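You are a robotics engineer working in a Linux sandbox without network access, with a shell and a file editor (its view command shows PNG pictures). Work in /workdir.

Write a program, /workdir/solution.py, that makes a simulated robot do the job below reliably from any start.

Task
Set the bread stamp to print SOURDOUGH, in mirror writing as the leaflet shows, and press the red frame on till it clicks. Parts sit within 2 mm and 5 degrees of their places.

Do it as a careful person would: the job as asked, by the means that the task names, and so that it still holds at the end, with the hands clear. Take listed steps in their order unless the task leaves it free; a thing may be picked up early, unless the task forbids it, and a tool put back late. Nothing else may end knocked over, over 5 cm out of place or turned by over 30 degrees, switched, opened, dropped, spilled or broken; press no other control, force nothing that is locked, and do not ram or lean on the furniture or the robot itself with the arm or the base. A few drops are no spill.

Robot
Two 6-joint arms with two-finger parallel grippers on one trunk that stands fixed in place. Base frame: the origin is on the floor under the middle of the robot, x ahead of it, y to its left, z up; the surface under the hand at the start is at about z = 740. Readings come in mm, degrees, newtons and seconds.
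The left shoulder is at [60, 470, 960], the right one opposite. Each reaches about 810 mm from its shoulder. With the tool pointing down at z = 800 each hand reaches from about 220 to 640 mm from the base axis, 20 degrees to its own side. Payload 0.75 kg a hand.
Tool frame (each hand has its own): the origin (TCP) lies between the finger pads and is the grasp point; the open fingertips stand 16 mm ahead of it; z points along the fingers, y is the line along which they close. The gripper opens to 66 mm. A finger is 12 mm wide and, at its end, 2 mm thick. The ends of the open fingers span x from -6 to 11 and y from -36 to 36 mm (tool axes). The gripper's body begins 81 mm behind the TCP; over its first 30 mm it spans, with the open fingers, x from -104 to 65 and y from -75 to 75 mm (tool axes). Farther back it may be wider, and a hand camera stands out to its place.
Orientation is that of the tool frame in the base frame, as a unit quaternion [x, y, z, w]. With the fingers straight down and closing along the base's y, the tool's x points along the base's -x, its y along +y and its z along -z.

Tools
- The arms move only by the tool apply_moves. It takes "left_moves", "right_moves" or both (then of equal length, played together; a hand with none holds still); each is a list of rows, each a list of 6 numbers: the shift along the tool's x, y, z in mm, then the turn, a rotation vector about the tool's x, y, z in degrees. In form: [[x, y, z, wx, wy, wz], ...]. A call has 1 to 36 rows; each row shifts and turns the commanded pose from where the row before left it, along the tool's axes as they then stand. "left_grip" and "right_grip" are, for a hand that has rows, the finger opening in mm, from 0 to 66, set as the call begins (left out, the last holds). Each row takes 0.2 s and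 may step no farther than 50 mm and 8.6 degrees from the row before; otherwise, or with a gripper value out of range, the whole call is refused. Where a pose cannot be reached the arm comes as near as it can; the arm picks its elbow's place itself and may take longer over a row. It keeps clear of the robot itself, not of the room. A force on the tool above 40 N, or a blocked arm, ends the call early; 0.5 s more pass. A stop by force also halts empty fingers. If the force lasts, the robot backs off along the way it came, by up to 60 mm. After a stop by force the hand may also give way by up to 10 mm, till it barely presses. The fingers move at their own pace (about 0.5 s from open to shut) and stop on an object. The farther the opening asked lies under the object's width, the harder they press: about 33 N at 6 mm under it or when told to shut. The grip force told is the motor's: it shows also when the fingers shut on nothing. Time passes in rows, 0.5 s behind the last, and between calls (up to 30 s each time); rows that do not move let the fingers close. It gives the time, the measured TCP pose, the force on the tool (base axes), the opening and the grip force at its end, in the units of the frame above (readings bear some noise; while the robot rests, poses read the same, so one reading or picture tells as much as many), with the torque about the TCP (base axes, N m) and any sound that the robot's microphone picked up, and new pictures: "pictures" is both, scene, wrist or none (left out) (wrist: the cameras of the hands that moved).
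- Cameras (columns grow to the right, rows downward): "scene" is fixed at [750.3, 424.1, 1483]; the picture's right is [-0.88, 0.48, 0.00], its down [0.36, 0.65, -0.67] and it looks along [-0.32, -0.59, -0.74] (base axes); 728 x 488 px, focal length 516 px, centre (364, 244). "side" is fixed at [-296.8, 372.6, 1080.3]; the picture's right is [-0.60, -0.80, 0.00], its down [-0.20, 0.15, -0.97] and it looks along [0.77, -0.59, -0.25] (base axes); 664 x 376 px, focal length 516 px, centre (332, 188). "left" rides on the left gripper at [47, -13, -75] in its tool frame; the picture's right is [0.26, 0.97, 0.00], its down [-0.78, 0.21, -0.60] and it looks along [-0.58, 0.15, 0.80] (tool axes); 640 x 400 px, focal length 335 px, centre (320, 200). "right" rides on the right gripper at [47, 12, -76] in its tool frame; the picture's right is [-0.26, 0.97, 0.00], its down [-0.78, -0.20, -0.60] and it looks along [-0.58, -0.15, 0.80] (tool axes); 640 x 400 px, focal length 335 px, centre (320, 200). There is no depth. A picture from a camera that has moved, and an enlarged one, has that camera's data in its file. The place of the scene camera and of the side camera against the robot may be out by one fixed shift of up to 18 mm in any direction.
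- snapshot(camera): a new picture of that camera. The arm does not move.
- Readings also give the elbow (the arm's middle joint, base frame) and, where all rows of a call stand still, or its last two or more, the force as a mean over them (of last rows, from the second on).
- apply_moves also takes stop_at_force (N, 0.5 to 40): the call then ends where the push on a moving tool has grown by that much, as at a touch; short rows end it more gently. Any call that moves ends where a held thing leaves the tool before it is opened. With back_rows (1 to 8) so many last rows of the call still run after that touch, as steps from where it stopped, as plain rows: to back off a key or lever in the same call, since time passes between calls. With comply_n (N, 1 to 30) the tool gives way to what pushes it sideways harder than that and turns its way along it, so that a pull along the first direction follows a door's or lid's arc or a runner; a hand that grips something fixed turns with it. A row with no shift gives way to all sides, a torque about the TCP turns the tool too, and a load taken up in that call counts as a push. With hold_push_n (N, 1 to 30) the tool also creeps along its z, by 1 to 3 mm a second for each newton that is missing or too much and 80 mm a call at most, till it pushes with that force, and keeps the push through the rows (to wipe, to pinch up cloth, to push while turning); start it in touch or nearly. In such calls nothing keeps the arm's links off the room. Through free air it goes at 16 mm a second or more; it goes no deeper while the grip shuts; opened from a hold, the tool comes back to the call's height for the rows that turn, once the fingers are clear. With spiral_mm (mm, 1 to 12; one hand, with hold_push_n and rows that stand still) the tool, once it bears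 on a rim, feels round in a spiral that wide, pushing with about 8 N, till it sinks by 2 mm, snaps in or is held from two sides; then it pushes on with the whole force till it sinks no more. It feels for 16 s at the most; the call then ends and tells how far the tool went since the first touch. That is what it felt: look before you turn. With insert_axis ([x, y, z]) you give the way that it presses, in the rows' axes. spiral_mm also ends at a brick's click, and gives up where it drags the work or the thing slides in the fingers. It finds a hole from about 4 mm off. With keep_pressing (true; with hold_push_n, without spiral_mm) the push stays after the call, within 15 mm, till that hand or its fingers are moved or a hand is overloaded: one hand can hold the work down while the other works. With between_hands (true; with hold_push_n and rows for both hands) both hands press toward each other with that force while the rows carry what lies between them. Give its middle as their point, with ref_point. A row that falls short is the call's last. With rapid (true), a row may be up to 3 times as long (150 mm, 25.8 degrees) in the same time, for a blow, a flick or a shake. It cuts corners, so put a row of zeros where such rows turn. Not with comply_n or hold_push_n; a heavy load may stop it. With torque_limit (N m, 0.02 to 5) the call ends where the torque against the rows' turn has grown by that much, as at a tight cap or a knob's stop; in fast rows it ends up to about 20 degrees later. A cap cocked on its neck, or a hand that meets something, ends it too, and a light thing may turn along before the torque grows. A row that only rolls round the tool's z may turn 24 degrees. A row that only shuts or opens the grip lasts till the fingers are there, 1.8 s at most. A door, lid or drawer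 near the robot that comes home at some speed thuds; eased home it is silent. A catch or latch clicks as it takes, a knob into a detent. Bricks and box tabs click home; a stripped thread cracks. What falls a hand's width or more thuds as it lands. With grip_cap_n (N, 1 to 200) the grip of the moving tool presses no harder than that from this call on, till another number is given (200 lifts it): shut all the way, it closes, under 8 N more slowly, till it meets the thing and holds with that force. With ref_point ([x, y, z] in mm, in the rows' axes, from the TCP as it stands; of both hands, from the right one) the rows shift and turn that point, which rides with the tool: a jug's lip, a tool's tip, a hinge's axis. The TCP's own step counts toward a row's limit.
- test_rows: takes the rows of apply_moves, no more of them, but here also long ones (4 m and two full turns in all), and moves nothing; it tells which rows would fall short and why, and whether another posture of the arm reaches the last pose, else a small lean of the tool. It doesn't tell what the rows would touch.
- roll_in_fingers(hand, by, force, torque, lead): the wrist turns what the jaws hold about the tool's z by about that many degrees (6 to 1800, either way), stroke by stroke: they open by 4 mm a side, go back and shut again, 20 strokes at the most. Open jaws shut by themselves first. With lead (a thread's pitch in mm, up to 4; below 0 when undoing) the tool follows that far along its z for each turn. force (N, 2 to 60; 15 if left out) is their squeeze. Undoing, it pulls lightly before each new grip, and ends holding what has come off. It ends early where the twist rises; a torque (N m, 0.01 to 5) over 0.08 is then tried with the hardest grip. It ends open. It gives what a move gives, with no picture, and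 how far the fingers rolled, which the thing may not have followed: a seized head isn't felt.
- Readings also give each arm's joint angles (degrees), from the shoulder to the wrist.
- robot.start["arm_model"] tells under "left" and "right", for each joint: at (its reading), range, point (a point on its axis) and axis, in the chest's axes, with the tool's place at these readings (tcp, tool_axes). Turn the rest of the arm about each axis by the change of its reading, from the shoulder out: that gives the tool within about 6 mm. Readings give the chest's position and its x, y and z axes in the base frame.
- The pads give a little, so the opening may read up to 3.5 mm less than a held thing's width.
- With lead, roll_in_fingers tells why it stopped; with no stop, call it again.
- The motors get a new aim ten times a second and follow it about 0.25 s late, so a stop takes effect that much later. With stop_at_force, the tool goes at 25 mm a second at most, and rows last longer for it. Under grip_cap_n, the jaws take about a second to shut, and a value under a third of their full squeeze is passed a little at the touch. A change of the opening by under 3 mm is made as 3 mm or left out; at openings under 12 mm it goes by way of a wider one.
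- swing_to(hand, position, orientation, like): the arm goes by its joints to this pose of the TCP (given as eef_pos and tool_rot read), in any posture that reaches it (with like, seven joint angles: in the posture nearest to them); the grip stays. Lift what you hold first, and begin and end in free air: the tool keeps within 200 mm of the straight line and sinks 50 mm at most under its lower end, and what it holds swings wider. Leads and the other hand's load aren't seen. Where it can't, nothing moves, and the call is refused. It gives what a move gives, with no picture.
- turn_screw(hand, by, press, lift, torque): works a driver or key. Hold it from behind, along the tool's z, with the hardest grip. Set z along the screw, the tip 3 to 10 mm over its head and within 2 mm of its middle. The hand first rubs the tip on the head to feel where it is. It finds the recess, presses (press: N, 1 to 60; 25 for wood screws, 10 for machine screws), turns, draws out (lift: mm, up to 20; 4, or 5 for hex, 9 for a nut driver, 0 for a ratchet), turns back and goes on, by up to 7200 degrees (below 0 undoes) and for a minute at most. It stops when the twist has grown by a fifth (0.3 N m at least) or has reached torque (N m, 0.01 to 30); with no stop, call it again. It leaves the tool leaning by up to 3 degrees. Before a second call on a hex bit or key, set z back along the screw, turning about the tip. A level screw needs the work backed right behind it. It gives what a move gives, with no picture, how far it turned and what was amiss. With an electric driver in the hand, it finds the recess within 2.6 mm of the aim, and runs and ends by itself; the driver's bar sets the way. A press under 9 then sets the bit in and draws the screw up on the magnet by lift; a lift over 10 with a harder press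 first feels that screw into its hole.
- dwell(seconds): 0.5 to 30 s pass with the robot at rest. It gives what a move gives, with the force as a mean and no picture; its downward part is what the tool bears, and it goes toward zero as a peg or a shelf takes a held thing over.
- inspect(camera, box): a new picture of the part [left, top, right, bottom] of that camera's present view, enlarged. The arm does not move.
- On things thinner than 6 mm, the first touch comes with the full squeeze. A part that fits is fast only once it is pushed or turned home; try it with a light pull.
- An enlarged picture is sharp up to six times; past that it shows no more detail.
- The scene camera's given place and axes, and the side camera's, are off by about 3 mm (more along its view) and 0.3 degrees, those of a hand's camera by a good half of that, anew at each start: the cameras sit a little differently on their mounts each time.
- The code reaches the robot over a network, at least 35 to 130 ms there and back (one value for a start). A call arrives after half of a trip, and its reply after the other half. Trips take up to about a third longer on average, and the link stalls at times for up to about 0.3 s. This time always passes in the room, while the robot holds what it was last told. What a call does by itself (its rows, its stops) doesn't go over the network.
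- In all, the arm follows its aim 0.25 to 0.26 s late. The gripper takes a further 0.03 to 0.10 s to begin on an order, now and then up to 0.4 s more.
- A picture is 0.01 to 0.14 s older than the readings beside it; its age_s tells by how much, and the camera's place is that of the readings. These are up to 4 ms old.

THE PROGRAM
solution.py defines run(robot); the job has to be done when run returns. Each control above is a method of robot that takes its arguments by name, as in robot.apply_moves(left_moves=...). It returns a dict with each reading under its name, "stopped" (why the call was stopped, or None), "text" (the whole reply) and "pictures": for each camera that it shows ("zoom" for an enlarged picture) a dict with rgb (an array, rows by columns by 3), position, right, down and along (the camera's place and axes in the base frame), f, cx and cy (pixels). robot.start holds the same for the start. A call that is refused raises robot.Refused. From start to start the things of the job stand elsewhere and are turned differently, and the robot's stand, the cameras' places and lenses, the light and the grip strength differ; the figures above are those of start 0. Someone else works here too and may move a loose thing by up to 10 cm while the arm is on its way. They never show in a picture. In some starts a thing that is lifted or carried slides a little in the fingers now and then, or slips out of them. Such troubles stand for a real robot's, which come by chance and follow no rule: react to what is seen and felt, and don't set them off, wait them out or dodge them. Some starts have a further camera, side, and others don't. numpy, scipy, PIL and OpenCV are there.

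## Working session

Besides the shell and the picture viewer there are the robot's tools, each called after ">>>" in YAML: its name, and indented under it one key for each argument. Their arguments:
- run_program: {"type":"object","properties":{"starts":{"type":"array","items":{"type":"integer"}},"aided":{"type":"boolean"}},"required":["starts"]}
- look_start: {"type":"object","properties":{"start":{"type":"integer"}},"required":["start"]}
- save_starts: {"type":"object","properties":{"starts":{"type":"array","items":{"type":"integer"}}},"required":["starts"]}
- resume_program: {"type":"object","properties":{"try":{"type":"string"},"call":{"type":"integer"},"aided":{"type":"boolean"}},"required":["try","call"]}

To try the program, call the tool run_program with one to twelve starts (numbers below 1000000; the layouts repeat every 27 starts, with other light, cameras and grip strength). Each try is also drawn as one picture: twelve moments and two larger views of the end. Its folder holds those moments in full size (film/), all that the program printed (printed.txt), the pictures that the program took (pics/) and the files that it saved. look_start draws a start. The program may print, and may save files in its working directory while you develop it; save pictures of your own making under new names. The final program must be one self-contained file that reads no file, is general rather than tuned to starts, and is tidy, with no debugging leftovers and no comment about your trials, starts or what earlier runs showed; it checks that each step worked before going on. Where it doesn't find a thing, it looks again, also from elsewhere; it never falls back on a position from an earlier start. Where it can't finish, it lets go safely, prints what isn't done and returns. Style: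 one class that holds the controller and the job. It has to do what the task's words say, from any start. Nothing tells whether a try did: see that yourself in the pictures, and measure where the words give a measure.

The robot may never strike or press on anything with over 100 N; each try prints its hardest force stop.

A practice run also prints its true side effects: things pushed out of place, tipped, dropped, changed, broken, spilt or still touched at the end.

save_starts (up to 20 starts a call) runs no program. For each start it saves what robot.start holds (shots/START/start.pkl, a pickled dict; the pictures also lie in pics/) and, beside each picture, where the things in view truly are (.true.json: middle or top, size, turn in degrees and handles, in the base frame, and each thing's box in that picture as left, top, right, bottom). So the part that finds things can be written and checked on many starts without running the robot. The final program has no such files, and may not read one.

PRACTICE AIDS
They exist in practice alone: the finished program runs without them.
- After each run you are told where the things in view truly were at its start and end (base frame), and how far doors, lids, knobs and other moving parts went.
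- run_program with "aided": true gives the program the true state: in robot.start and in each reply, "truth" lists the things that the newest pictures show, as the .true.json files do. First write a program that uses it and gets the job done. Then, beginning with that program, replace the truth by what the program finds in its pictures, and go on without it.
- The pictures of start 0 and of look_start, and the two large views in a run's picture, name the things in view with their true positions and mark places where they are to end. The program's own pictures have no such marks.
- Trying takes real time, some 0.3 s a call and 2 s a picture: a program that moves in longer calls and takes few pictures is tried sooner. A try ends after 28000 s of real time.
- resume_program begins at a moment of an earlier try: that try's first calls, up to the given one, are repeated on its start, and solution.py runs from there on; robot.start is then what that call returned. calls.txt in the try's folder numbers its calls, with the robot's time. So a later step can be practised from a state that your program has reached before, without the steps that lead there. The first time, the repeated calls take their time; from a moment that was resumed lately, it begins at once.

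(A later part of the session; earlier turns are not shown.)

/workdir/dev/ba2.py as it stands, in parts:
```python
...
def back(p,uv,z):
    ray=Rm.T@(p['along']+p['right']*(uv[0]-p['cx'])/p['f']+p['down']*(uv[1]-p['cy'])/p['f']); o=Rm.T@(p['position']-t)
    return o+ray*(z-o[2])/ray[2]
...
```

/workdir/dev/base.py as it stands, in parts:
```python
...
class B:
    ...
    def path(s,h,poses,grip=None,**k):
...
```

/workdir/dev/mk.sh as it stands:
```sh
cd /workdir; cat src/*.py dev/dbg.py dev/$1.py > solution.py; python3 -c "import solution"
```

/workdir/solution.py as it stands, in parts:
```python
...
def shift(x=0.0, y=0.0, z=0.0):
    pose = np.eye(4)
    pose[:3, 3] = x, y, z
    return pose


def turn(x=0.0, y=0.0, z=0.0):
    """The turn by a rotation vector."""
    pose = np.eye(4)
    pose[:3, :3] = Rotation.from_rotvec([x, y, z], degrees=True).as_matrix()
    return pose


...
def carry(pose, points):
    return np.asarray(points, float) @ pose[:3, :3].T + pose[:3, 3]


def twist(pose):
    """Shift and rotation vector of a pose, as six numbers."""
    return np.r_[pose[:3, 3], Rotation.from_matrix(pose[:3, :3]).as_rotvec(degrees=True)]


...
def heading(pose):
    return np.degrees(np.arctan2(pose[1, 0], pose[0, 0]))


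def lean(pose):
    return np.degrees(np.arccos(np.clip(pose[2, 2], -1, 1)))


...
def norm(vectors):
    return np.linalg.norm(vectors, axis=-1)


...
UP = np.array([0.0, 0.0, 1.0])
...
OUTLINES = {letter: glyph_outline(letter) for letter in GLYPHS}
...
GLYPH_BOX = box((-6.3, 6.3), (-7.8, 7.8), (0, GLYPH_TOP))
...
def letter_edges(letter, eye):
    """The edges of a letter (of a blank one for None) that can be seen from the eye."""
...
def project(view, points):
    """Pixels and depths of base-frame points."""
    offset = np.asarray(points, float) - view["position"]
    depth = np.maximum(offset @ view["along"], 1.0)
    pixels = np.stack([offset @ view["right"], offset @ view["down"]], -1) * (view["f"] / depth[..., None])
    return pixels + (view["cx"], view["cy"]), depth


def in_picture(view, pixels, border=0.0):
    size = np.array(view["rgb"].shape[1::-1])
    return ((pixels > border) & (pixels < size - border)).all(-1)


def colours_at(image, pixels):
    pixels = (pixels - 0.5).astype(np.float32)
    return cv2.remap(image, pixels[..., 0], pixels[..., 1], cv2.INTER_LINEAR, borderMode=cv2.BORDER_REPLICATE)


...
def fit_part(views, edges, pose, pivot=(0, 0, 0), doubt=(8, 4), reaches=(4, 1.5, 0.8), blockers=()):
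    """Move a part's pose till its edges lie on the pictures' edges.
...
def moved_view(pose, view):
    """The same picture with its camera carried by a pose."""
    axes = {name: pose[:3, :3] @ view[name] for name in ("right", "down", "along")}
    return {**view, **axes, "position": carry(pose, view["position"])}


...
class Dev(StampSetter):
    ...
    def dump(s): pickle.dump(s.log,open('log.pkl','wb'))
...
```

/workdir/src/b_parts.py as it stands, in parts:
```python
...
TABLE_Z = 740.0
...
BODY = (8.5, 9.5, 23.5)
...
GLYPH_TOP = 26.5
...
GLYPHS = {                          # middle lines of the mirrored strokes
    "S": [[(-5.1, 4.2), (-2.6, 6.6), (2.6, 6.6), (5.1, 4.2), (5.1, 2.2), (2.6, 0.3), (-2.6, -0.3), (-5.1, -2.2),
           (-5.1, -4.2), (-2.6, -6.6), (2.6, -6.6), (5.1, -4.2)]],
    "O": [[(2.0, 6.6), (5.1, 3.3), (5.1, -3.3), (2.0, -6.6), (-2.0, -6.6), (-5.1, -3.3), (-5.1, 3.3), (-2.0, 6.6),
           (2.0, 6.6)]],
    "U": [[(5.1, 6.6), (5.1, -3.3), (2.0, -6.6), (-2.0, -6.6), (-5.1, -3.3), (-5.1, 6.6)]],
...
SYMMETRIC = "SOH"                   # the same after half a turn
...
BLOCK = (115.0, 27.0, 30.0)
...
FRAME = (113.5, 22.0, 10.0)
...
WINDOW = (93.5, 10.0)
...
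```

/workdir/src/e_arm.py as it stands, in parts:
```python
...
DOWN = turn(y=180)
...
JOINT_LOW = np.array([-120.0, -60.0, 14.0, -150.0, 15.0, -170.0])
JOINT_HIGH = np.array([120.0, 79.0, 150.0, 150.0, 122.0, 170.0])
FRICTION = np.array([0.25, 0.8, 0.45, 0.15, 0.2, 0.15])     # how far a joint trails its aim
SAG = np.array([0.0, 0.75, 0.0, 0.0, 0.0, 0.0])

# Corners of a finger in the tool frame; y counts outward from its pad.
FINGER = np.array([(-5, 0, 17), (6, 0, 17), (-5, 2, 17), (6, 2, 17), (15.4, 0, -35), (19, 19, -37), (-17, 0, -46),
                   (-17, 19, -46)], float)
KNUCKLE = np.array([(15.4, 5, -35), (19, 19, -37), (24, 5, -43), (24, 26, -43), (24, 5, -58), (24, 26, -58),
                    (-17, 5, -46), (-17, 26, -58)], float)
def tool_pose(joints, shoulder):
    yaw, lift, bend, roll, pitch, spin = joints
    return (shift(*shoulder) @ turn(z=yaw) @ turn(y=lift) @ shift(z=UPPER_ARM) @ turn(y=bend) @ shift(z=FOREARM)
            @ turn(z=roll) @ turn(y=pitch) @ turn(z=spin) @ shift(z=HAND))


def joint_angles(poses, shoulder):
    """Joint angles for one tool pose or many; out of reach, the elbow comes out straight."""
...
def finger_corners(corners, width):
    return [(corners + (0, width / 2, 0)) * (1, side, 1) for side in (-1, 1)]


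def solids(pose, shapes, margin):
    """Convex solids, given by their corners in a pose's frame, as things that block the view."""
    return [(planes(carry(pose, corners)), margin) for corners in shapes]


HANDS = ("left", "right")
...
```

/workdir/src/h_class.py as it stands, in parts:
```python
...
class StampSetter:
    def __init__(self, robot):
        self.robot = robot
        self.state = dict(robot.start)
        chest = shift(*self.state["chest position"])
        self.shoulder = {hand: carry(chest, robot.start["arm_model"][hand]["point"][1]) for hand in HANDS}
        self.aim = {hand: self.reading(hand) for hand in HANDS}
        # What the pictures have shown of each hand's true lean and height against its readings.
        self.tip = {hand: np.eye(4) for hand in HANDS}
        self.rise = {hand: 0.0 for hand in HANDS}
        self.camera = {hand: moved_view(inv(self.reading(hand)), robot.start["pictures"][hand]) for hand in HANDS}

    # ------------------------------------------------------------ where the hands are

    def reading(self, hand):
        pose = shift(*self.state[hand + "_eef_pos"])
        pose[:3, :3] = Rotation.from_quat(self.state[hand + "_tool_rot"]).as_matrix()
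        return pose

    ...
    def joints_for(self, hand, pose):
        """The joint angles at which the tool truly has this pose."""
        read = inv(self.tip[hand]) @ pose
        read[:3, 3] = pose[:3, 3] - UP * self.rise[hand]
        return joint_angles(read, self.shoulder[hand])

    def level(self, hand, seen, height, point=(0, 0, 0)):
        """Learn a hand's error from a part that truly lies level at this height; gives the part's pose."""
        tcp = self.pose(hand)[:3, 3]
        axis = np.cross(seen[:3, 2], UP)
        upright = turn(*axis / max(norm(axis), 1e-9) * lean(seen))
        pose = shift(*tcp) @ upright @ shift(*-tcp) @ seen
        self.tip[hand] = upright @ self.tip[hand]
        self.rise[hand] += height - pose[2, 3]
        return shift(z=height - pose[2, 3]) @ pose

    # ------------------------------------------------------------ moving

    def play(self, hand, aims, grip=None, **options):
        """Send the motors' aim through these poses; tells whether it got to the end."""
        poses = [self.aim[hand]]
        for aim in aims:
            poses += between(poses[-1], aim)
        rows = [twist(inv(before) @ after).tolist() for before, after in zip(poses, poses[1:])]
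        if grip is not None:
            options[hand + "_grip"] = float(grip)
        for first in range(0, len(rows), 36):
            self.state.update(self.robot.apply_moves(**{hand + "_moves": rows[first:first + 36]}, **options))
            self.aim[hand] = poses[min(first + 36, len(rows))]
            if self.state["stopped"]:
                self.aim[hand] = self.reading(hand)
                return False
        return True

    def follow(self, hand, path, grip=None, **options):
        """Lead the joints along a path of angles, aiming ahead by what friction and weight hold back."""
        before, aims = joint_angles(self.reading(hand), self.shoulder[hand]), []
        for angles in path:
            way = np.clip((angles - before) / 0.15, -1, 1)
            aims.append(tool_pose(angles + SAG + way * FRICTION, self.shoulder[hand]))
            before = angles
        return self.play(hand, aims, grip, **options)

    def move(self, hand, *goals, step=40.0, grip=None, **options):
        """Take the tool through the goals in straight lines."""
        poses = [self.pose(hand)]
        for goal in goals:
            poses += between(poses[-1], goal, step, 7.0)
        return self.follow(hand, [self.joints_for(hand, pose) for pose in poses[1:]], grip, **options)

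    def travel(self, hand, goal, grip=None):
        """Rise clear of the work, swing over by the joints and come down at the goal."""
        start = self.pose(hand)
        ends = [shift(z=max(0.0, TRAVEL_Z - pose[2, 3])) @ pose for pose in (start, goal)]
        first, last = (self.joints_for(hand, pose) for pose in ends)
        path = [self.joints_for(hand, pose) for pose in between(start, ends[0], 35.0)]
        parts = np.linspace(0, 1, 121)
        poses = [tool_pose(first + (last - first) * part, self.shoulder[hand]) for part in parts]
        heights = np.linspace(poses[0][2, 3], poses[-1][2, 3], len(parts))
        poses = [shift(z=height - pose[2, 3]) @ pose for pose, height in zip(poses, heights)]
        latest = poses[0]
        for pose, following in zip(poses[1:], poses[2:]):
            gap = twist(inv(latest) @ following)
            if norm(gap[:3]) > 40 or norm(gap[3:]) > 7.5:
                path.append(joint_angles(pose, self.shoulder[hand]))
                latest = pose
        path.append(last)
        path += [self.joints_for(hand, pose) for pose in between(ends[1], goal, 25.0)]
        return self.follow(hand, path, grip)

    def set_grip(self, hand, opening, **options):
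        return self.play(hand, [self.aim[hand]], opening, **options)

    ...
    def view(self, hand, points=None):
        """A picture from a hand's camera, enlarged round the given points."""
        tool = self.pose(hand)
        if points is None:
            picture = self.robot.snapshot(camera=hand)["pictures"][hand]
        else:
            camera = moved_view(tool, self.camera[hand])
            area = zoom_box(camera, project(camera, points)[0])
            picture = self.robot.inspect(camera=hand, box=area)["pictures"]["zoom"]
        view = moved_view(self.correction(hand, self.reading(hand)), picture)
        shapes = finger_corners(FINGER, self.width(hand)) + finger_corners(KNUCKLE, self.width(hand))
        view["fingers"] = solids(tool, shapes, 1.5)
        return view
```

View /tmp/a.png

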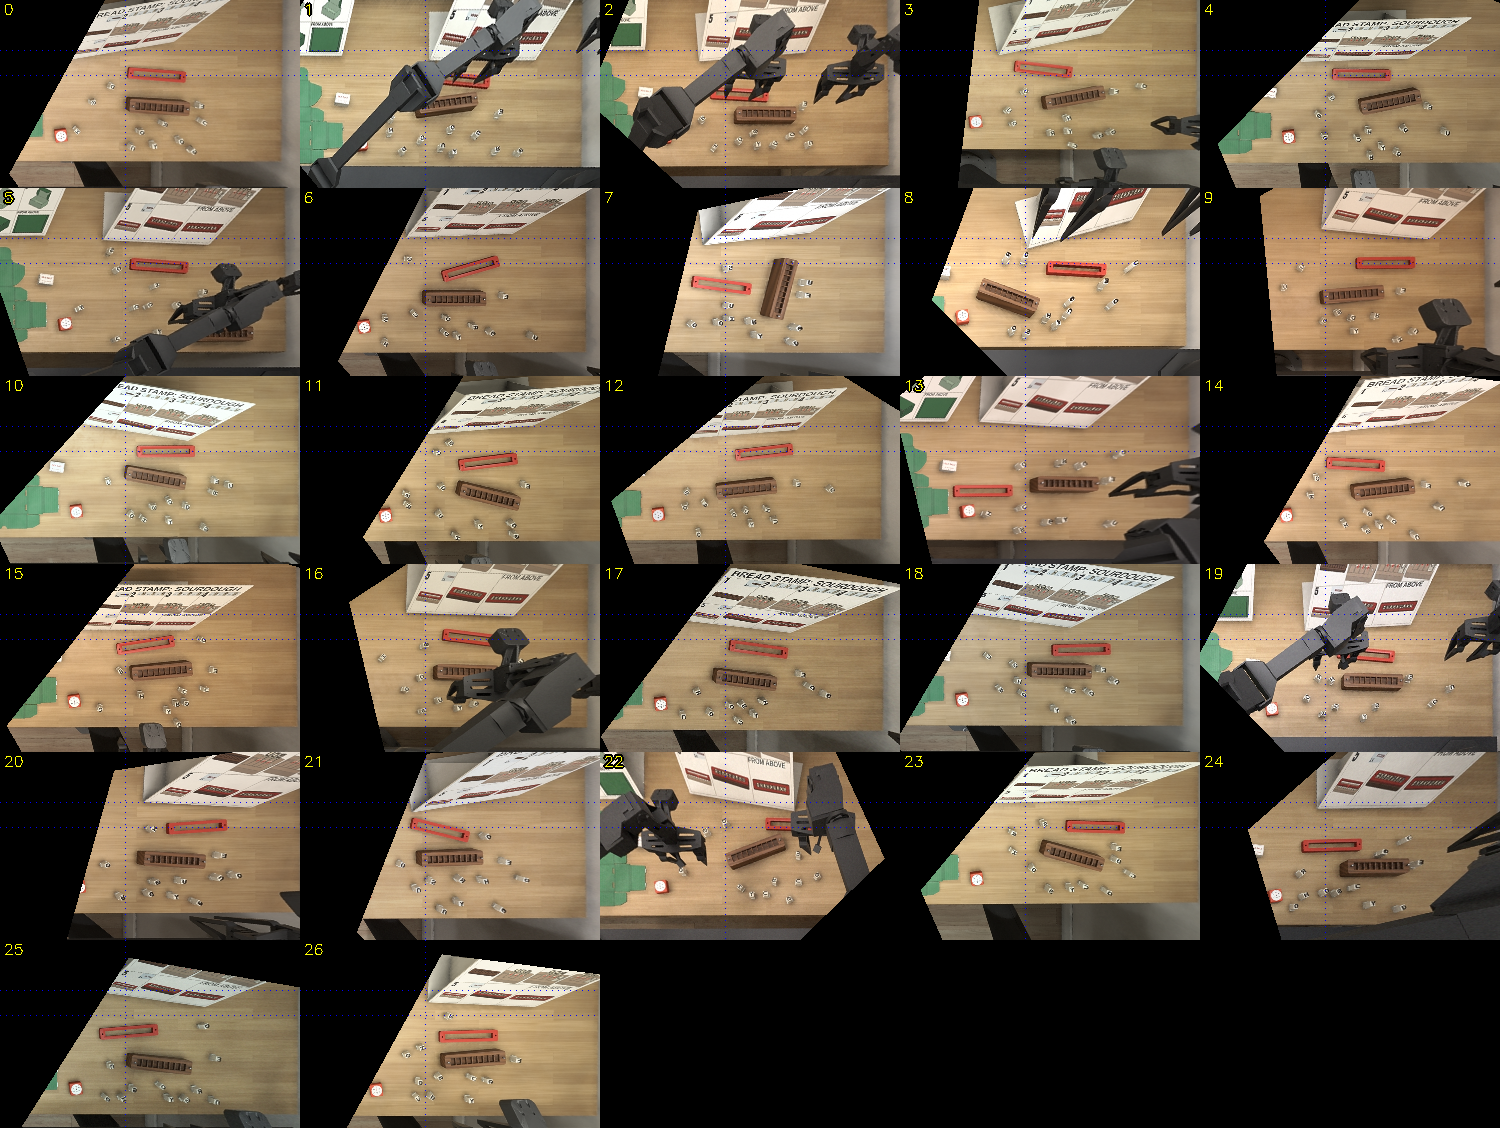

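```bash
cd /workdir; cat > src/f_find.py <<'E'

# ---------------------------------------------------------------- finding things in pictures

CELL = 4.0
MAP_LOW = np.array([240.0, -700.0])
MAP_SHAPE = (140, 270)


def table_grid(height, step=CELL):
    """Points over the whole table map, at a height above the table; rows run along x."""
    cells = np.indices(np.multiply(MAP_SHAPE, CELL / step).astype(int)).transpose(1, 2, 0)
    return np.dstack([MAP_LOW + (cells + 0.5) * step, np.full(cells.shape[:2], TABLE_Z + height)])


def map_values(table_map, points):
    cells = np.clip(((points[..., :2] - MAP_LOW) / CELL).astype(int), 0, np.subtract(MAP_SHAPE, 1))
    return table_map[cells[..., 0], cells[..., 1]]


def clear_mask(view, shapes, border=5):
    """Where a picture is not covered by these solids."""
    mask = np.ones(view["rgb"].shape[:2], np.uint8)
    for corners in shapes:
        cv2.fillConvexPoly(mask, cv2.convexHull(project(view, corners)[0].astype(np.int32)), 0)
    return ndimage.minimum_filter(mask, 2 * border + 1)


def shows(view, points, steepest=62.0):
    """Which points a picture shows, from no flatter than this angle off the upright."""
    pixels, depth = project(view, points)
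    sight = view["position"] - points
    inside = in_picture(view, pixels, 2) & (depth > 30) & (sight[..., 2] > np.cos(np.radians(steepest)) * norm(sight))
    columns, rows = np.where(inside[..., None], pixels, 0).astype(int).T
    return inside & (view["clear"][rows, columns].T > 0)


def sampled(view, points, blur=0.0):
    image = view["rgb"].astype(np.float32)
    return colours_at(cv2.GaussianBlur(image, (0, 0), blur) if blur else image, project(view, points)[0])


def tints(view, height):
    """Map of how much redder and how much more saturated than the table a picture is, and where it can tell."""
    points = table_grid(height)
    shown = shows(view, points)
    red, green, blue = np.log(sampled(view, points, 1.0) + 4).transpose(2, 0, 1)
    redness, saturation = red - green - 0.57 * (green - blue), red - blue
    middle = shown & (np.abs(points[..., 0] - 450) < 190) & (np.abs(points[..., 1] + 150) < 450)
    if middle.sum() < 200:
        return redness, saturation, shown & False
    wood = middle & (saturation > np.percentile(saturation[middle], 25)) & (green > np.percentile(green[middle], 20))
    return redness - np.median(redness[wood]), saturation - np.median(saturation[wood]), shown


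def bare_table(view):
    """Map of where a picture shows bare table (1), something else (-1) or nothing (0)."""
    redness, saturation, shown = tints(view, 0.0)
    return shown * np.where((np.abs(redness) < 0.07) & (np.abs(saturation) < 0.2), 1, -1)


def slab_guesses(views, name):
    """Rough poses of the block or the frame, from where the pictures show its colour."""
    (half_x, half_y, height), window = (BLOCK, (0, 0)) if name == "block" else (FRAME, WINDOW)
    votes, count = np.zeros(MAP_SHAPE, np.float32), np.zeros(MAP_SHAPE, np.float32)
    for view in views:
        redness, _, shown = tints(view, height - 2)
        share = np.clip((redness - 0.04) / 0.08, 0, 1) * (redness < 0.55) if name == "block" else redness > 0.55
        votes += shown * (2.0 * share - 0.7)
        count += shown
    votes /= np.maximum(count, 1)
    x, y = (np.indices((71, 71)) - 35) * CELL
    best = np.full(MAP_SHAPE, -np.inf)
    angles = np.zeros(MAP_SHAPE)
    for angle in np.arange(-180, 0, 3.0):
        along, across = np.abs(np.tensordot(turn(z=-angle)[:2, :2], [x, y], 1))
        outer = np.clip(0.5 - np.maximum(along - half_x, across - half_y) / CELL, 0, 1)
        solid = outer * np.clip(0.5 + np.maximum(along - window[0], across - window[1]) / CELL, 0, 1)
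        around = (np.maximum(along - half_x, across - half_y) < 10) - solid
        score = cv2.filter2D(votes, -1, (solid - 0.5 * around) / solid.sum(), borderType=cv2.BORDER_CONSTANT)
        angles[score > best] = angle
        best = np.maximum(best, score)
    peaks = np.argwhere((best == ndimage.maximum_filter(best, 15)) & (best > 0.45))
    peaks = sorted(map(tuple, peaks), key=lambda cell: -best[cell])[:3]
    return [shift(*table_grid(height * (name == "block"))[cell]) @ turn(z=angles[cell]) for cell in peaks]


GLYPH_STEP = 0.75
GLYPH_HALF = 16


def glyph_patterns():
    """Every glyph at every ten degrees, as zero-mean patterns with the masks of their faces."""
    x, y = (np.indices((2 * GLYPH_HALF + 1,) * 2).reshape(2, -1) - GLYPH_HALF) * GLYPH_STEP
    labels, patterns, masks = [], [], []
    for letter, (field, _, _) in OUTLINES.items():
        for angle in range(0, 180 if letter in SYMMETRIC else 360, 10):
            u, v = turn(z=-angle)[:2, :2] @ [x, y]
            mask = (np.abs(u) < BODY[0] - 0.3) & (np.abs(v) < BODY[1] - 0.3)
            distance = ndimage.map_coordinates(field, (np.array([v, u]) + 10) * len(field) / 20, order=1)
            pattern = np.clip(distance - 0.2, -0.9, 0.9)
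            pattern = mask * (pattern - pattern[mask].mean())
            labels.append((letter, angle))
            patterns.append(pattern / norm(pattern))
            masks.append(mask)
    return labels, np.array(patterns, np.float32), np.array(masks, np.float32)


GLYPH_LABELS, GLYPH_PATTERNS, GLYPH_MASKS = glyph_patterns()


def glyph_matches(view, pose, span, letters=GLYPHS):
    """How well each glyph matches near a letter's pose: (likeness, letter, pose), the best first."""
    count = int(span / GLYPH_STEP)
    x, y = (np.indices((2 * (count + GLYPH_HALF) + 1,) * 2) - count - GLYPH_HALF) * GLYPH_STEP
    points = carry(pose, np.dstack([x, y, np.full(x.shape, GLYPH_TOP - 1.3)]))
    pixels_per_step = GLYPH_STEP * view["f"] / project(view, pose[:3, 3])[1]
    grey = np.sqrt(sampled(view, points, 0.4 * pixels_per_step).mean(2))
    windows = np.lib.stride_tricks.sliding_window_view(grey - grey.mean(), (2 * GLYPH_HALF + 1,) * 2)
    windows = windows.reshape(-1, GLYPH_PATTERNS.shape[1])
    chosen = [k for k, (letter, _) in enumerate(GLYPH_LABELS) if letter in letters]
    masks = GLYPH_MASKS[chosen]
    spread = windows ** 2 @ masks.T - (windows @ masks.T) ** 2 / masks.sum(1)
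    likeness = windows @ GLYPH_PATTERNS[chosen].T / np.sqrt(np.maximum(spread, 0) + 0.05 * masks.sum(1))
    best = {}
    for k in np.argsort(likeness.max(0)):
        letter, angle = GLYPH_LABELS[chosen[k]]
        place = (np.array(divmod(likeness[:, k].argmax(), 2 * count + 1)) - count) * GLYPH_STEP
        best[letter] = likeness[:, k].max(), letter, pose @ shift(*place) @ turn(z=angle)
    return sorted(best.values(), key=lambda match: -match[0])


def dark_spots(view):
    """Places on the table where a picture shows small dark marks at the height of the glyphs."""
    points = table_grid(GLYPH_TOP - 1.3, 1.0)
    grey = sampled(view, points).mean(2) + 5
    shown = shows(view, points[2::4, 2::4])
    darkness = 1 - grey / cv2.morphologyEx(grey, cv2.MORPH_CLOSE, np.ones((11, 11), np.uint8))
    darkness = cv2.GaussianBlur(darkness, (0, 0), 4.5)[2::4, 2::4]
    peaks = (darkness == ndimage.maximum_filter(darkness, 5)) & (darkness > 0.1)
    return table_grid(0.0)[peaks & ndimage.binary_erosion(shown, iterations=2)]


def fit_letter(view, letter, pose, reaches=(2.5, 1.0, 0.5), doubt=(8, 4)):
    return fit_part([view], lambda eye: letter_edges(letter, eye), pose, (0, 0, 22), doubt, reaches)[:2]


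def read_letter(view, pose, span, letters=GLYPHS):
    """The letter that stands near a pose, as (letter, pose), or None."""
    matches = glyph_matches(view, pose, span, letters)
    fits = []
    for likeness, letter, guess in matches[:3]:
        if likeness > max(0.5, matches[0][0] - 0.12):
            fitted, score = fit_letter(view, letter, guess, (3, 1.5, 1.0, 0.5), (10, 5))
            fits.append((score + likeness, score, letter, fitted))
    _, score, letter, fitted = max(fits, key=lambda fit: fit[0], default=(0, 0, None, None))
    return (letter, fitted) if score > 0.55 else None
E
python3 - <<'E'
p='/workdir/src/e_arm.py'; s=open(p).read()
s=s.replace("(19, 19, -37), (-17, 0, -46),\n                   (-17, 19, -46)], float)","(19, 19, -37), (-20, 0, -62),\n                   (-20, 19, -62)], float)")
s=s.replace("SAG = np.array([0.0, 0.75, 0.0, 0.0, 0.0, 0.0])","SAG = np.array([0.0, 1.2, 0.5, 0.0, 0.1, 0.0])\nJOINT_EASE = np.array([20.0, 12.0, 25.0, 50.0, 22.0, 15.0])      # a joint nearer to its end than this is strained")
s+='''

def strain(poses, shoulder):
    """How awkward poses are for an arm; endless where it cannot take them."""
    angles = joint_angles(poses, shoulder)
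    room = np.minimum(angles - JOINT_LOW, JOINT_HIGH - angles)
    return np.where((room > 0).all(-1), (np.clip(1 - room / JOINT_EASE, 0, 1) ** 2).sum(-1), np.inf)
'''
open(p,'w').write(s)

p='/workdir/src/h_class.py'; s=open(p).read()
a=s.index("    def level(self"); b=s.index("    # ------------------------------------------------------------ moving")
s=s[:a]+'''    def level(self, hand, seen, height, trust=1.0):
        """Learn a hand's error from a part that truly lies level at this height above the table.
        Gives the change that this makes to all that the hand sees from here."""
        tcp = self.pose(hand)[:3, 3]
        axis = np.cross(seen[:3, 2], UP)
        upright = turn(*axis / max(norm(axis), 1e-9) * lean(seen) * trust)
        change = shift(*tcp) @ upright @ shift(*-tcp)
        rise = (TABLE_Z + height - (change @ seen)[2, 3]) * trust
        self.tip[hand] = upright @ self.tip[hand]
        self.rise[hand] += rise
        return shift(z=rise) @ change

'''+s[b:]
a=s.index("    def follow(self"); b=s.index("    def move(self")
s=s[:a]+'''    def anchor(self, hand):
        """Give the motors an aim that is known exactly; rows only ever change it."""
        aim = tool_pose(joint_angles(self.reading(hand), self.shoulder[hand]) - self.sag[hand], self.shoulder[hand])
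        try:
            self.state.update(self.robot.swing_to(
                hand=hand, position=aim[:3, 3].tolist(), orientation=Rotation.from_matrix(aim[:3, :3]).as_quat().tolist(),
                like=list(self.state[hand + "_joint angles"])))
        except self.robot.Refused:
            return
        self.aim[hand] = aim
        self.adrift.discard(hand)

    def follow(self, hand, path, grip=None, free=True, **options):
        """Lead the joints along a path of angles, aiming ahead by what friction and weight hold back.
        Where the path ends in free air, what is left over corrects the next aim."""
        before, aims = joint_angles(self.reading(hand), self.shoulder[hand]), []
        for angles in path:
            way = np.clip((angles - before) / 0.15, -1, 1)
            aims.append(tool_pose(angles - self.sag[hand] + way * FRICTION, self.shoulder[hand]))
            before = angles
        if not self.play(hand, aims, grip, **options):
            return False
        if free:
            self.sag[hand] += 0.6 * np.clip(joint_angles(self.reading(hand), self.shoulder[hand]) - before, -1, 1)
        return True

'''+s[b:]
s=s.replace("                self.aim[hand] = self.reading(hand)\n                return False","                self.aim[hand] = self.reading(hand)\n                self.adrift.add(hand)\n                return False")
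s=s.replace("        # What the pictures","        self.adrift = set(HANDS)        # hands whose aim is only known roughly\n        self.sag = {hand: SAG.copy() for hand in HANDS}\n        self.busy = set(HANDS)          # hands that are over the work\n        # What the pictures")
s=s.replace('''        start = self.pose(hand)
        ends =''','''        for other in self.busy - {hand}:
            self.park(other)
        self.busy.add(hand)
        if hand in self.adrift:
            self.anchor(hand)
        start = self.pose(hand)
        ends =''')
s=s.replace('''    def set_grip(''','''    def park(self, hand):
        """Take a hand away to its own side."""
        others, self.busy = self.busy - {hand}, set()
        self.travel(hand, shift(*self.shoulder[hand] + (260, -0.1 * self.shoulder[hand][1], 60)) @ DOWN)
        self.busy = others

    def set_grip(''')
s=s.replace('''        view["fingers"] = solids(tool, shapes, 1.5)
''','''        view["fingers"] = solids(tool, shapes, 1.5)
        view["clear"] = clear_mask(view, [carry(tool, corners) for corners in shapes])
''')
s=s.replace('''robot.start["pictures"][hand]) for hand in HANDS}
''','''robot.start["pictures"][hand]) for hand in HANDS}
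        self.letters = []               # the loose ones
        self.block = self.frame = None
        self.overviews = []
        self.outlooks = [outlook for hand in HANDS for outlook in self.outlooks_of(hand)]
''',1)
s+='''
    def outlooks_of(self, hand):
        """High poses from which a hand looks down on the table, each with the map of what it sees."""
        camera = dict(self.camera[hand])
        camera["clear"] = clear_mask(camera, finger_corners(FINGER, 66) + finger_corners(KNUCKLE, 66), 14)
        points = table_grid(GLYPH_TOP, 4 * CELL)
        for x, y, angle in itertools.product(range(300, 561, 65), range(-480, 321, 80), range(0, 360, 30)):
            pose = shift(x, y, TABLE_Z + 240) @ turn(z=angle) @ DOWN @ turn(y=22)
            if strain(pose, self.shoulder[hand]) < 0.2:
                yield hand, pose, shows(moved_view(pose, camera), points, 45)

    def search(self, satisfied, near=None, most=14):
        """Look over the table, first where it has not been seen, till what is sought has turned up."""
        points = table_grid(0.0, 4 * CELL)
        interest = np.where((points[..., 0] < 700) & (np.abs(points[..., 1] + 170) < 430), 1.0, 0.15)
        if near is not None:
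            interest *= 0.002 + np.exp(-(norm(points[..., :2] - near[:2]) / 130) ** 4)
        whole = interest.sum()
        for _ in range(most):
            def worth(outlook):
                hand, pose, sees = outlook
                swing = np.abs(self.joints_for(hand, pose) - self.joints_for(hand, self.pose(hand))).max()
                return interest[sees].sum() / (1 + swing / 500 + 0.3 * (hand not in self.busy))

            outlook = max(self.outlooks, key=worth)
            self.travel(outlook[0], outlook[1], grip=66)
            self.scan(outlook[0])
            interest[outlook[2]] *= 0.05
            if satisfied(1 - interest.sum() / whole):
                return True
        return False

    def scan(self, hand):
        """Take in the letters that a hand sees from where it is."""
        view = self.view(hand)
        bare = ndimage.uniform_filter((bare_table(view) >= 0).astype(float), 17)
        guesses = [glyph_matches(view, shift(*spot), 4)[0] for spot in dark_spots(view) if map_values(bare, spot) > 0.4]
        change, count = np.eye(4), 0
        for likeness, _, guess in sorted(guesses, key=lambda match: -match[0]):
            guess = change @ guess
            known = any(norm(each["pose"][:2, 3] - guess[:2, 3]) < 10 for each in self.letters)
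            if likeness < 0.55 or (known and count > 0):
                continue
            found = read_letter(self.view(hand, carry(guess, GLYPH_BOX * 2)), guess, 4)
            if found and lean(found[1]) < 10:
                count += 1
                step = self.level(hand, found[1], 0.0, 1 / count)
                change = step @ change
                self.note_letter(found[0], step @ found[1])
        self.overviews.append(moved_view(change, view))

    def note_letter(self, name, pose):
        def is_same(other):
            return norm(other["pose"][:2, 3] - pose[:2, 3]) < (24 if other["name"] == name else 13)

        self.letters = [other for other in self.letters if not is_same(other)] + [{"name": name, "pose": flat(pose)}]
'''
open(p,'w').write(s)
p='/workdir/src/b_parts.py'; s=open(p).read()
s+='''

def flat(pose, height=0.0):
    """The level pose at a height above the table that is nearest to a pose."""
    return shift(pose[0, 3], pose[1, 3], TABLE_Z + height) @ turn(z=heading(pose))
'''
open(p,'w').write(s)
E
cat > dev/e5.py <<'E'
def run(robot):
    t0=time.process_time(); s=Dev(robot); print('outlooks',len(s.outlooks),time.process_time()-t0)
    def sat(c):
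        print('cover',round(c,2),'t',s.state['t'],'cpu',round(time.process_time()-t0,1),'n',s.n,''.join(l['name'] for l in s.letters),[twist(s.tip[h])[3:] for h in HANDS],s.rise)
        return c>.85
    s.search(sat)
    for l in s.letters: print(l['name'],l['pose'][:2,3],round(heading(l['pose'])))
    pickle.dump((s.overviews,s.letters),open('ov.pkl','wb')); s.dump()
E
sh dev/mk.sh e5; cat > dev/fake.py <<'E'
import pickle,numpy as np
class Fake:
    class Refused(Exception): pass
    def __init__(s,n=0):
        s.start=pickle.load(open(f'/workdir/shots/{n}/start.pkl','rb'))
E
python3 - <<'E'
import sys,time; sys.path[:0]=['/workdir','/workdir/dev']
from fake import Fake
import solution as S
f=Fake(); print({k:type(v) for k,v in f.start['pictures']['right'].items()})
t=time.time(); s=S.StampSetter(f); print(time.time()-t,len(s.outlooks),S.np.mean([o[2].sum() for o in s.outlooks]))
E
```

```text
{'position': <class 'numpy.ndarray'>, 'right': <class 'numpy.ndarray'>, 'down': <class 'numpy.ndarray'>, 'along': <class 'numpy.ndarray'>, 'f': <class 'float'>, 'cx': <class 'float'>, 'cy': <class 'float'>, 'age_s': <class 'float'>, 'rgb': <class 'numpy.ndarray'>}
0.3330824375152588 453 362.0331125827815
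```

>>> run_program:
  starts: [0,8,22]

```text
start 0: the program ran to its end; ended at 52 s after 51 calls; force stops 0; side effects: none; picture: runs/012_start0/film.png
truly, at the start (base frame, mm): bread stamp block middle [479.0, -119.0, 758.0], turned -93.0 degrees; letter s block middle [495.0, 133.0, 753.0], turned -174.0 degrees; letter o block middle [345.0, -208.0, 753.0], turned 108.0 degrees; letter u block middle [320.0, -19.0, 753.0], turned 71.0 degrees; letter r block middle [412.0, -144.0, 753.0], turned 164.0 degrees; letter d block middle [557.0, 60.0, 753.0], turned -113.0 degrees; letter o block middle [380.0, -54.0, 753.0], turned 1.0 degrees; letter u block middle [419.0, -296.0, 753.0], turned 148.0 degrees; letter g block middle [306.0, -257.0, 753.0], turned -142.0 degrees; letter h block middle [384.0, 194.0, 753.0], turned -45.0 degrees; stamp frame middle [599.0, -123.0, 745.0], turned -94.0 degrees; letter y block middle [327.0, -105.0, 753.0], turned -85.0 degrees; letter e block middle [482.0, -285.0, 753.0], turned -98.0 degrees; thermometer middle [362.0, 255.0, 748.0], turned -82.0 degrees; green mailer right inner wall middle [402.0, 353.0, 741.0], turned to 0.0 degrees (shut 90.0, open 0.0); salt box middle [537.0, 330.0, 748.0], turned -98.0 degrees
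truly, at the end (base frame, mm): bread stamp block middle [479.0, -119.0, 758.0], turned -93.0 degrees; letter s block middle [495.0, 133.0, 753.0], turned -174.0 degrees; letter o block middle [345.0, -208.0, 753.0], turned 108.0 degrees; letter u block middle [320.0, -19.0, 753.0], turned 71.0 degrees; letter r block middle [412.0, -144.0, 753.0], turned 164.0 degrees; letter d block middle [557.0, 60.0, 753.0], turned -113.0 degrees; letter o block middle [380.0, -54.0, 753.0], turned 1.0 degrees; letter u block middle [419.0, -296.0, 753.0], turned 148.0 degrees; letter g block middle [306.0, -257.0, 753.0], turned -142.0 degrees; letter h block middle [384.0, 194.0, 753.0], turned -45.0 degrees; stamp frame middle [599.0, -123.0, 745.0], turned -94.0 degrees; letter e block middle [482.0, -285.0, 753.0], turned -98.0 degrees; letter y block middle [327.0, -105.0, 753.0], turned -85.0 degrees; green mailer right outer wall middle [402.0, 417.0, 741.0], turned to -0.0 degrees (shut 90.0, open 0.0); green mailer right wall top middle [402.0, 385.0, 741.0], turned to 0.0 degrees (shut 90.0, open 0.0); green mailer right inner wall middle [402.0, 353.0, 741.0], turned to 0.0 degrees (shut 90.0, open 0.0)
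truly, parts that move: green mailer right inner wall turns from 90 (shut) to 0 (open) degrees: 0 at the start, 0 to 0 on the way, 0 at the end; green mailer right front ear turns from 90 (shut) to 0 (open) degrees: -0 at the start, -0 to -0 on the way, -0 at the end; green mailer right outer wall turns from 90 (shut) to 0 (open) degrees: -0 at the start, -0 to -0 on the way, -0 at the end; green mailer right wall top turns from 90 (shut) to 0 (open) degrees: 0 at the start, 0 to 0 on the way, 0 at the end; green mailer right back ear turns from 90 (shut) to 0 (open) degrees: 0 at the start, 0 to 0 on the way, 0 at the end
outlooks 453 0.39398716200000017
   t=4.7 l n=13 err [-1.1  -1.62  3.7 ] q [-0.43 -0.87  0.06  0.06 -0.11 -0.67] F [2.1, -1.9, 1.9]  
   t=7.6 r n=7 err [ 0.  -2.4  3.3] q [-0.34 -0.84  0.35 -0.04 -0.26  0.06] F [-7.2, -3.8, -2.2]  
cover 0.26 t 7.6 cpu 2.4 n 5 UEG [array([0., 0., 0.]), array([-3.42, -2.49,  0.  ])] {'left': 0.0, 'right': np.float64(-2.4080323411230893)}
   t=14.0 r n=15 err [-1.8   0.7  -0.91] q [0.08 0.07 0.01 0.37 0.12 0.16] F [-9.2, -12.6, -2.9]  
cover 0.47 t 14.0 cpu 8.5 n 18 UEGYROUH [array([0., 0., 0.]), array([-0.67, -3.63, -0.07])] {'left': 0.0, 'right': np.float64(-1.0635626796736897)}
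   t=24.8 r n=14 err [-2.6  -2.1  -2.56] q [-0.18 -0.92  2.23  0.05 -1.11 -0.08] F [-14.6, -1.6, -4.0]  
cover 0.6 t 24.8 cpu 9.6 n 19 UEGYROUH [array([0., 0., 0.]), array([-0.67, -3.63, -0.07])] {'left': 0.0, 'right': np.float64(-1.0635626796736897)}
   t=29.0 r n=11 err [3.2  2.58 0.44] q [ 0.68  0.58 -0.64 -0.33 -0.09  0.33] F [5.2, 1.1, 1.2]  
   t=31.8 l n=11 err [ 0.2  3.  -2.3] q [ 0.42 -0.19  0.76 -0.2  -0.46  0.18] F [-9.4, 5.7, -3.3]  
cover 0.75 t 31.8 cpu 11.9 n 30 UEGYROUSDH [array([-1.16,  1.06, -0.  ]), array([-0.67, -3.63, -0.07])] {'left': np.float64(-2.4832031371660905), 'right': np.float64(-1.0635626796736897)}
   t=38.3 l n=11 err [ 3.8  -1.62  1.82] q [-0.4   0.47 -0.75  0.3  -0.1   0.36] F [4.2, -1.7, 1.8]  
   t=40.0 r n=5 err [ 0.1  -0.4   3.04] q [ 0.08  0.2  -0.74 -0.23  1.08 -0.11] F [-7.0, -0.5, -1.6]  
cover 0.81 t 40.0 cpu 14.4 n 32 UEGYROUSDHO [array([-1.16,  1.06, -0.  ]), array([-4.82, -1.46,  0.07])] {'left': np.float64(-2.4832031371660905), 'right': np.float64(-0.06080376884706129)}
   t=48.5 r n=26 err [ 0.8  -1.7  -5.26] q [-0.22  0.63 -0.15  0.1   0.3   0.31] F [3.6, 3.4, 1.0]  
cover 0.86 t 48.5 cpu 17.1 n 40 EGYROUSDHOU [array([-1.16,  1.06, -0.  ]), array([-1.42, -2.21, -0.01])] {'left': np.float64(-2.4832031371660905), 'right': np.float64(-3.5896370003831164)}
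E [ 477.95 -280.02] -96
G [ 301.72 -257.56] -140
Y [ 324.47 -110.9 ] -83
R [ 411.79 -145.75] 166
O [377.07 -57.18] 3
U [315.48 -24.89] 73
S [493.38 131.7 ] 4
D [553.44  55.72] -116
H [384.45 197.63] 133
O [ 340.95 -206.6 ] 109
U [ 422.65 -304.14] 150

start 8: the program ran to its end; ended at 56 s after 64 calls; force stops 0; side effects: none; picture: runs/012_start8/film.png
truly, at the start (base frame, mm): bread stamp block middle [428.0, 83.0, 758.0], turned 70.0 degrees; letter s block middle [292.0, 10.0, 753.0], turned 77.0 degrees; letter o block middle [583.0, 17.0, 753.0], turned -104.0 degrees; letter u block middle [549.0, -396.0, 753.0], turned -156.0 degrees; letter r block middle [584.0, 85.0, 753.0], turned -34.0 degrees; letter d block middle [406.0, -319.0, 753.0], turned -133.0 degrees; letter o block middle [306.0, 64.0, 753.0], turned -70.0 degrees; letter u block middle [369.0, -147.0, 753.0], turned 63.0 degrees; letter g block middle [415.0, -155.0, 753.0], turned -143.0 degrees; letter h block middle [353.0, -67.0, 753.0], turned -101.0 degrees; stamp frame middle [550.0, -191.0, 745.0], turned 86.0 degrees; letter y block middle [327.0, -105.0, 753.0], turned -85.0 degrees; thermometer middle [362.0, 255.0, 748.0], turned -82.0 degrees; letter e block middle [482.0, -285.0, 753.0], turned -98.0 degrees; green mailer right inner wall middle [401.0, 354.0, 741.0], turned to 0.0 degrees (shut 90.0, open 0.0); green mailer right wall top middle [401.0, 385.0, 741.0], turned to 0.0 degrees (shut 90.0, open 0.0)
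truly, at the end (base frame, mm): bread stamp block middle [428.0, 83.0, 758.0], turned 70.0 degrees; letter s block middle [292.0, 10.0, 753.0], turned 77.0 degrees; letter o block middle [583.0, 17.0, 753.0], turned -104.0 degrees; letter u block middle [549.0, -396.0, 753.0], turned -156.0 degrees; letter r block middle [584.0, 85.0, 753.0], turned -34.0 degrees; letter d block middle [406.0, -319.0, 753.0], turned -133.0 degrees; letter o block middle [306.0, 64.0, 753.0], turned -70.0 degrees; letter u block middle [369.0, -147.0, 753.0], turned 63.0 degrees; letter g block middle [415.0, -155.0, 753.0], turned -143.0 degrees; letter h block middle [353.0, -67.0, 753.0], turned -101.0 degrees; stamp frame middle [550.0, -191.0, 745.0], turned 86.0 degrees; letter e block middle [482.0, -285.0, 753.0], turned -98.0 degrees; green mailer right front ear middle [320.0, 427.0, 741.0], turned to -0.0 degrees (shut 90.0, open 0.0); letter y block middle [327.0, -105.0, 753.0], turned -85.0 degrees; green mailer right outer wall middle [401.0, 418.0, 741.0], turned to -0.0 degrees (shut 90.0, open 0.0); green mailer right wall top middle [401.0, 385.0, 741.0], turned to 0.0 degrees (shut 90.0, open 0.0)
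truly, parts that move: green mailer right inner wall turns from 90 (shut) to 0 (open) degrees: 0 at the start, 0 to 0 on the way, 0 at the end; green mailer right wall top turns from 90 (shut) to 0 (open) degrees: 0 at the start, 0 to 0 on the way, 0 at the end; green mailer right front ear turns from 90 (shut) to 0 (open) degrees: -0 at the start, -0 to -0 on the way, -0 at the end; green mailer right outer wall turns from 90 (shut) to 0 (open) degrees: -0 at the start, -0 to -0 on the way, -0 at the end; green mailer front wall turns from 90 (shut) to 0 (open) degrees: 0 at the start, 0 to 0 on the way, 0 at the end
outlooks 453 0.4432940030000001
   t=4.1 l n=10 err [ 0.4 -1.8  4.1] q [-0.22 -0.54 -0.31 -0.19 -0.   -0.31] F [5.5, -2.3, 2.0]  
   t=6.8 r n=6 err [-0.1 -2.5  2.2] q [-0.2  -0.65  0.56 -0.22 -0.29  0.11] F [-12.0, -6.1, -3.8]  
cover 0.26 t 6.8 cpu 5.2 n 13 EDG [array([0., 0., 0.]), array([ 5.87, -1.  ,  0.  ])] {'left': 0.0, 'right': np.float64(-0.3753520784214667)}
   t=17.4 r n=20 err [-1.7   1.2  -1.78] q [ 0.12  0.28 -0.2   0.33  0.18  0.04] F [-2.5, -3.7, -1.4]  
cover 0.45 t 17.4 cpu 8.2 n 26 EDYGUOSH [array([0., 0., 0.]), array([ 3.11,  3.54, -0.22])] {'left': 0.0, 'right': np.float64(-5.049301121273814)}
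   t=26.5 r n=20 err [2.8  0.5  1.25] q [ 0.09 -0.01 -0.38 -0.02 -0.35 -0.18] F [8.0, 0.0, 2.0]  
cover 0.6 t 26.5 cpu 11.0 n 30 EYGUOSHDU [array([0., 0., 0.]), array([ 4.44, -1.85, -0.03])] {'left': 0.0, 'right': np.float64(-3.180625209939663)}
   t=31.4 r n=6 err [ 1.6  -0.7   2.92] q [-0.28 -0.15 -0.45  0.07  0.07 -0.28] F [6.4, 0.8, 2.3]  
   t=34.3 l n=11 err [ 0.2  2.  -0.8] q [ 0.14 -0.23  0.55  0.19 -0.35 -0.03] F [-10.8, 7.2, -2.4]  
cover 0.75 t 34.3 cpu 12.1 n 34 EYGUOSHDUR [array([2.7 , 0.12, 0.  ]), array([ 4.44, -1.85, -0.03])] {'left': np.float64(3.543795734237392), 'right': np.float64(-3.180625209939663)}
   t=38.7 l n=11 err [ 2.2  -1.1   2.84] q [-0.36  0.01 -0.56  0.27  0.01  0.15] F [6.7, -1.5, 2.9]  
   t=40.8 r n=7 err [-1.8  -2.4  -1.58] q [ 0.18 -0.21  0.62 -0.54 -0.08  0.04] F [-7.8, -6.8, -3.3]  
cover 0.82 t 40.8 cpu 16.3 n 39 YUOSHURDGE [array([2.7 , 0.12, 0.  ]), array([ 5.74, -0.48, -0.1 ])] {'left': np.float64(3.543795734237392), 'right': np.float64(-3.8352520069548697)}
   t=51.0 r n=26 err [-2.   -2.1  -2.74] q [-0.1  -0.05  0.52  0.27  0.29  0.71] F [-10.4, -10.6, -4.5]  
cover 0.86 t 51.0 cpu 20.1 n 53 UOURDYHOGEDS [array([2.7 , 0.12, 0.  ]), array([ 2.49,  1.77, -0.24])] {'left': np.float64(3.543795734237392), 'right': np.float64(-4.0703652202376475)}
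U [ 368.93 -149.  ] 59
O [323.39  66.51] 105
U [ 552.25 -407.07] -159
R [585.21  97.09] -31
D [ 411.3  -336.24] -136
Y [330.79 -94.02] -90
H [362.14 -58.22] 74
O [599.69   6.96] 71
G [ 417.5  -151.11] -147
E [ 474.41 -285.65] -103
D [ 395.64 -312.77] -138
S [309.28  25.57] -108

start 22: the program ran to its end; ended at 52 s after 40 calls; force stops 0; side effects: none; picture: runs/012_start22/film.png
truly, at the start (base frame, mm): bread stamp block middle [495.0, -120.0, 758.0], turned -70.0 degrees; letter s block middle [573.0, 75.0, 753.0], turned -161.0 degrees; letter o block middle [400.0, -359.0, 753.0], turned 36.0 degrees; letter u block middle [377.0, -286.0, 753.0], turned 180.0 degrees; letter r block middle [380.0, -193.0, 753.0], turned 69.0 degrees; letter d block middle [608.0, 0.0, 753.0], turned 25.0 degrees; letter o block middle [420.0, 169.0, 753.0], turned -84.0 degrees; letter u block middle [330.0, -159.0, 753.0], turned 178.0 degrees; letter g block middle [308.0, -250.0, 753.0], turned 25.0 degrees; letter h block middle [356.0, -59.0, 753.0], turned -35.0 degrees; stamp frame middle [607.0, -268.0, 745.0], turned 88.0 degrees; letter y block middle [327.0, -105.0, 753.0], turned -85.0 degrees; letter e block middle [482.0, -285.0, 753.0], turned -98.0 degrees; thermometer middle [362.0, 255.0, 748.0], turned -82.0 degrees; green mailer right inner wall middle [402.0, 353.0, 741.0], turned to 0.0 degrees (shut 90.0, open 0.0); salt box middle [537.0, 330.0, 748.0], turned -98.0 degrees
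truly, at the end (base frame, mm): bread stamp block middle [495.0, -120.0, 758.0], turned -70.0 degrees; letter s block middle [573.0, 75.0, 753.0], turned -161.0 degrees; letter o block middle [400.0, -359.0, 753.0], turned 36.0 degrees; letter u block middle [377.0, -286.0, 753.0], turned 180.0 degrees; letter r block middle [380.0, -193.0, 753.0], turned 69.0 degrees; letter d block middle [608.0, 0.0, 753.0], turned 25.0 degrees; letter o block middle [420.0, 169.0, 753.0], turned -84.0 degrees; letter u block middle [330.0, -159.0, 753.0], turned 178.0 degrees; letter g block middle [308.0, -250.0, 753.0], turned 25.0 degrees; letter h block middle [356.0, -59.0, 753.0], turned -35.0 degrees; stamp frame middle [607.0, -268.0, 745.0], turned 88.0 degrees; letter e block middle [482.0, -285.0, 753.0], turned -98.0 degrees; letter y block middle [327.0, -105.0, 753.0], turned -85.0 degrees; green mailer right front ear middle [320.0, 426.0, 741.0], turned to -0.0 degrees (shut 90.0, open 0.0); green mailer right outer wall middle [402.0, 417.0, 741.0], turned to -0.0 degrees (shut 90.0, open 0.0); green mailer right wall top middle [402.0, 385.0, 741.0], turned to 0.0 degrees (shut 90.0, open 0.0)
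truly, parts that move: green mailer right inner wall turns from 90 (shut) to 0 (open) degrees: 0 at the start, 0 to 0 on the way, 0 at the end; green mailer right front ear turns from 90 (shut) to 0 (open) degrees: -0 at the start, -0 to -0 on the way, -0 at the end; green mailer right outer wall turns from 90 (shut) to 0 (open) degrees: -0 at the start, -0 to -0 on the way, -0 at the end; green mailer right wall top turns from 90 (shut) to 0 (open) degrees: 0 at the start, 0 to 0 on the way, 0 at the end; green mailer front wall turns from 90 (shut) to 0 (open) degrees: 0 at the start, 0 to 0 on the way, 0 at the end
outlooks 453 0.534811683
   t=5.2 l n=15 err [-1.   -1.48  4.9 ] q [-0.4  -0.88 -0.16  0.06  0.12 -0.18] F [2.6, -2.1, 2.3]  
   t=8.0 r n=7 err [-1.  -0.8  1.8] q [ 0.01 -0.63  0.42 -0.09 -0.27  0.42] F [-6.9, -3.6, -3.2]  
cover 0.26 t 8.0 cpu 2.9 n 5 UOE [array([0., 0., 0.]), array([ 0.46,  0.93, -0.  ])] {'left': 0.0, 'right': np.float64(1.8073357457941295)}
   t=14.2 r n=15 err [-1.8  -0.1  -0.19] q [ 0.03 -0.01  0.    0.37  0.29  0.14] F [-7.3, -11.1, -3.9]  
cover 0.47 t 14.2 cpu 7.7 n 11 UOEHYOUD [array([0., 0., 0.]), array([-0.19,  1.17, -0.01])] {'left': 0.0, 'right': np.float64(0.5521404718025944)}
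   t=22.7 r n=14 err [-1.   -1.7  -0.65] q [-0.18 -0.2   0.49  0.01 -0.17 -0.25] F [-13.0, -1.5, -2.9]  
cover 0.6 t 22.7 cpu 11.7 n 16 UEHYOUDO [array([0., 0., 0.]), array([1.16, 1.77, 0.01])] {'left': 0.0, 'right': np.float64(-4.600495733032808)}
   t=29.7 r n=11 err [ 2.7  -0.38  4.  ] q [ 0.01 -0.24 -0.54 -0.28 -0.18 -0.54] F [6.4, 0.7, 3.3]  
   t=32.5 l n=11 err [-0.7  1.5 -0.8] q [ 0.2  -0.14  0.42 -0.21 -0.08 -0.35] F [-11.4, 6.9, -3.3]  
cover 0.75 t 32.5 cpu 15.1 n 22 UEHYUDOOS [array([ 1.85, -1.2 , -0.01]), array([1.16, 1.77, 0.01])] {'left': np.float64(-3.008752385158971), 'right': np.float64(-4.600495733032808)}
   t=38.9 l n=11 err [1.8  0.32 2.89] q [ 0.03 -0.22 -0.37  0.13 -0.13  0.59] F [4.0, -1.5, 2.4]  
   t=40.9 r n=6 err [ 0.  -0.6 -0.3] q [ 0.04  0.06  0.   -0.23  0.04 -0.06] F [-4.8, -1.7, -3.0]  
cover 0.81 t 40.9 cpu 17.7 n 26 UEHYUDOSOR [array([ 1.85, -1.2 , -0.01]), array([0.21, 0.87, 0.01])] {'left': np.float64(-3.008752385158971), 'right': np.float64(3.489298536856147)}
   t=49.5 r n=26 err [-1.8   0.1  -5.11] q [-0.04  0.37  0.17  0.55  0.16  0.63] F [-6.3, -5.1, -2.7]  
cover 0.86 t 49.5 cpu 20.7 n 29 UEHYDOSORU [array([ 1.85, -1.2 , -0.01]), array([0.45, 0.15, 0.01])] {'left': np.float64(-3.008752385158971), 'right': np.float64(2.6828982194929196)}
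U [ 376.88 -285.1 ] -180
E [ 482.36 -283.97] -98
H [355.78 -56.64] 145
Y [ 326.31 -102.63] -85
D [607.62   3.68] 25
O [419.22 170.18] 95
S [568.69  72.54] 18
O [ 400.15 -360.09] 36
R [ 378.7  -196.03] 70
U [ 332.71 -157.29] 178
```

```bash
cd /workdir; ls -d runs/01*
```

```text
runs/010_start0
runs/011_start0
runs/012_start0
runs/012_start22
runs/012_start8
```

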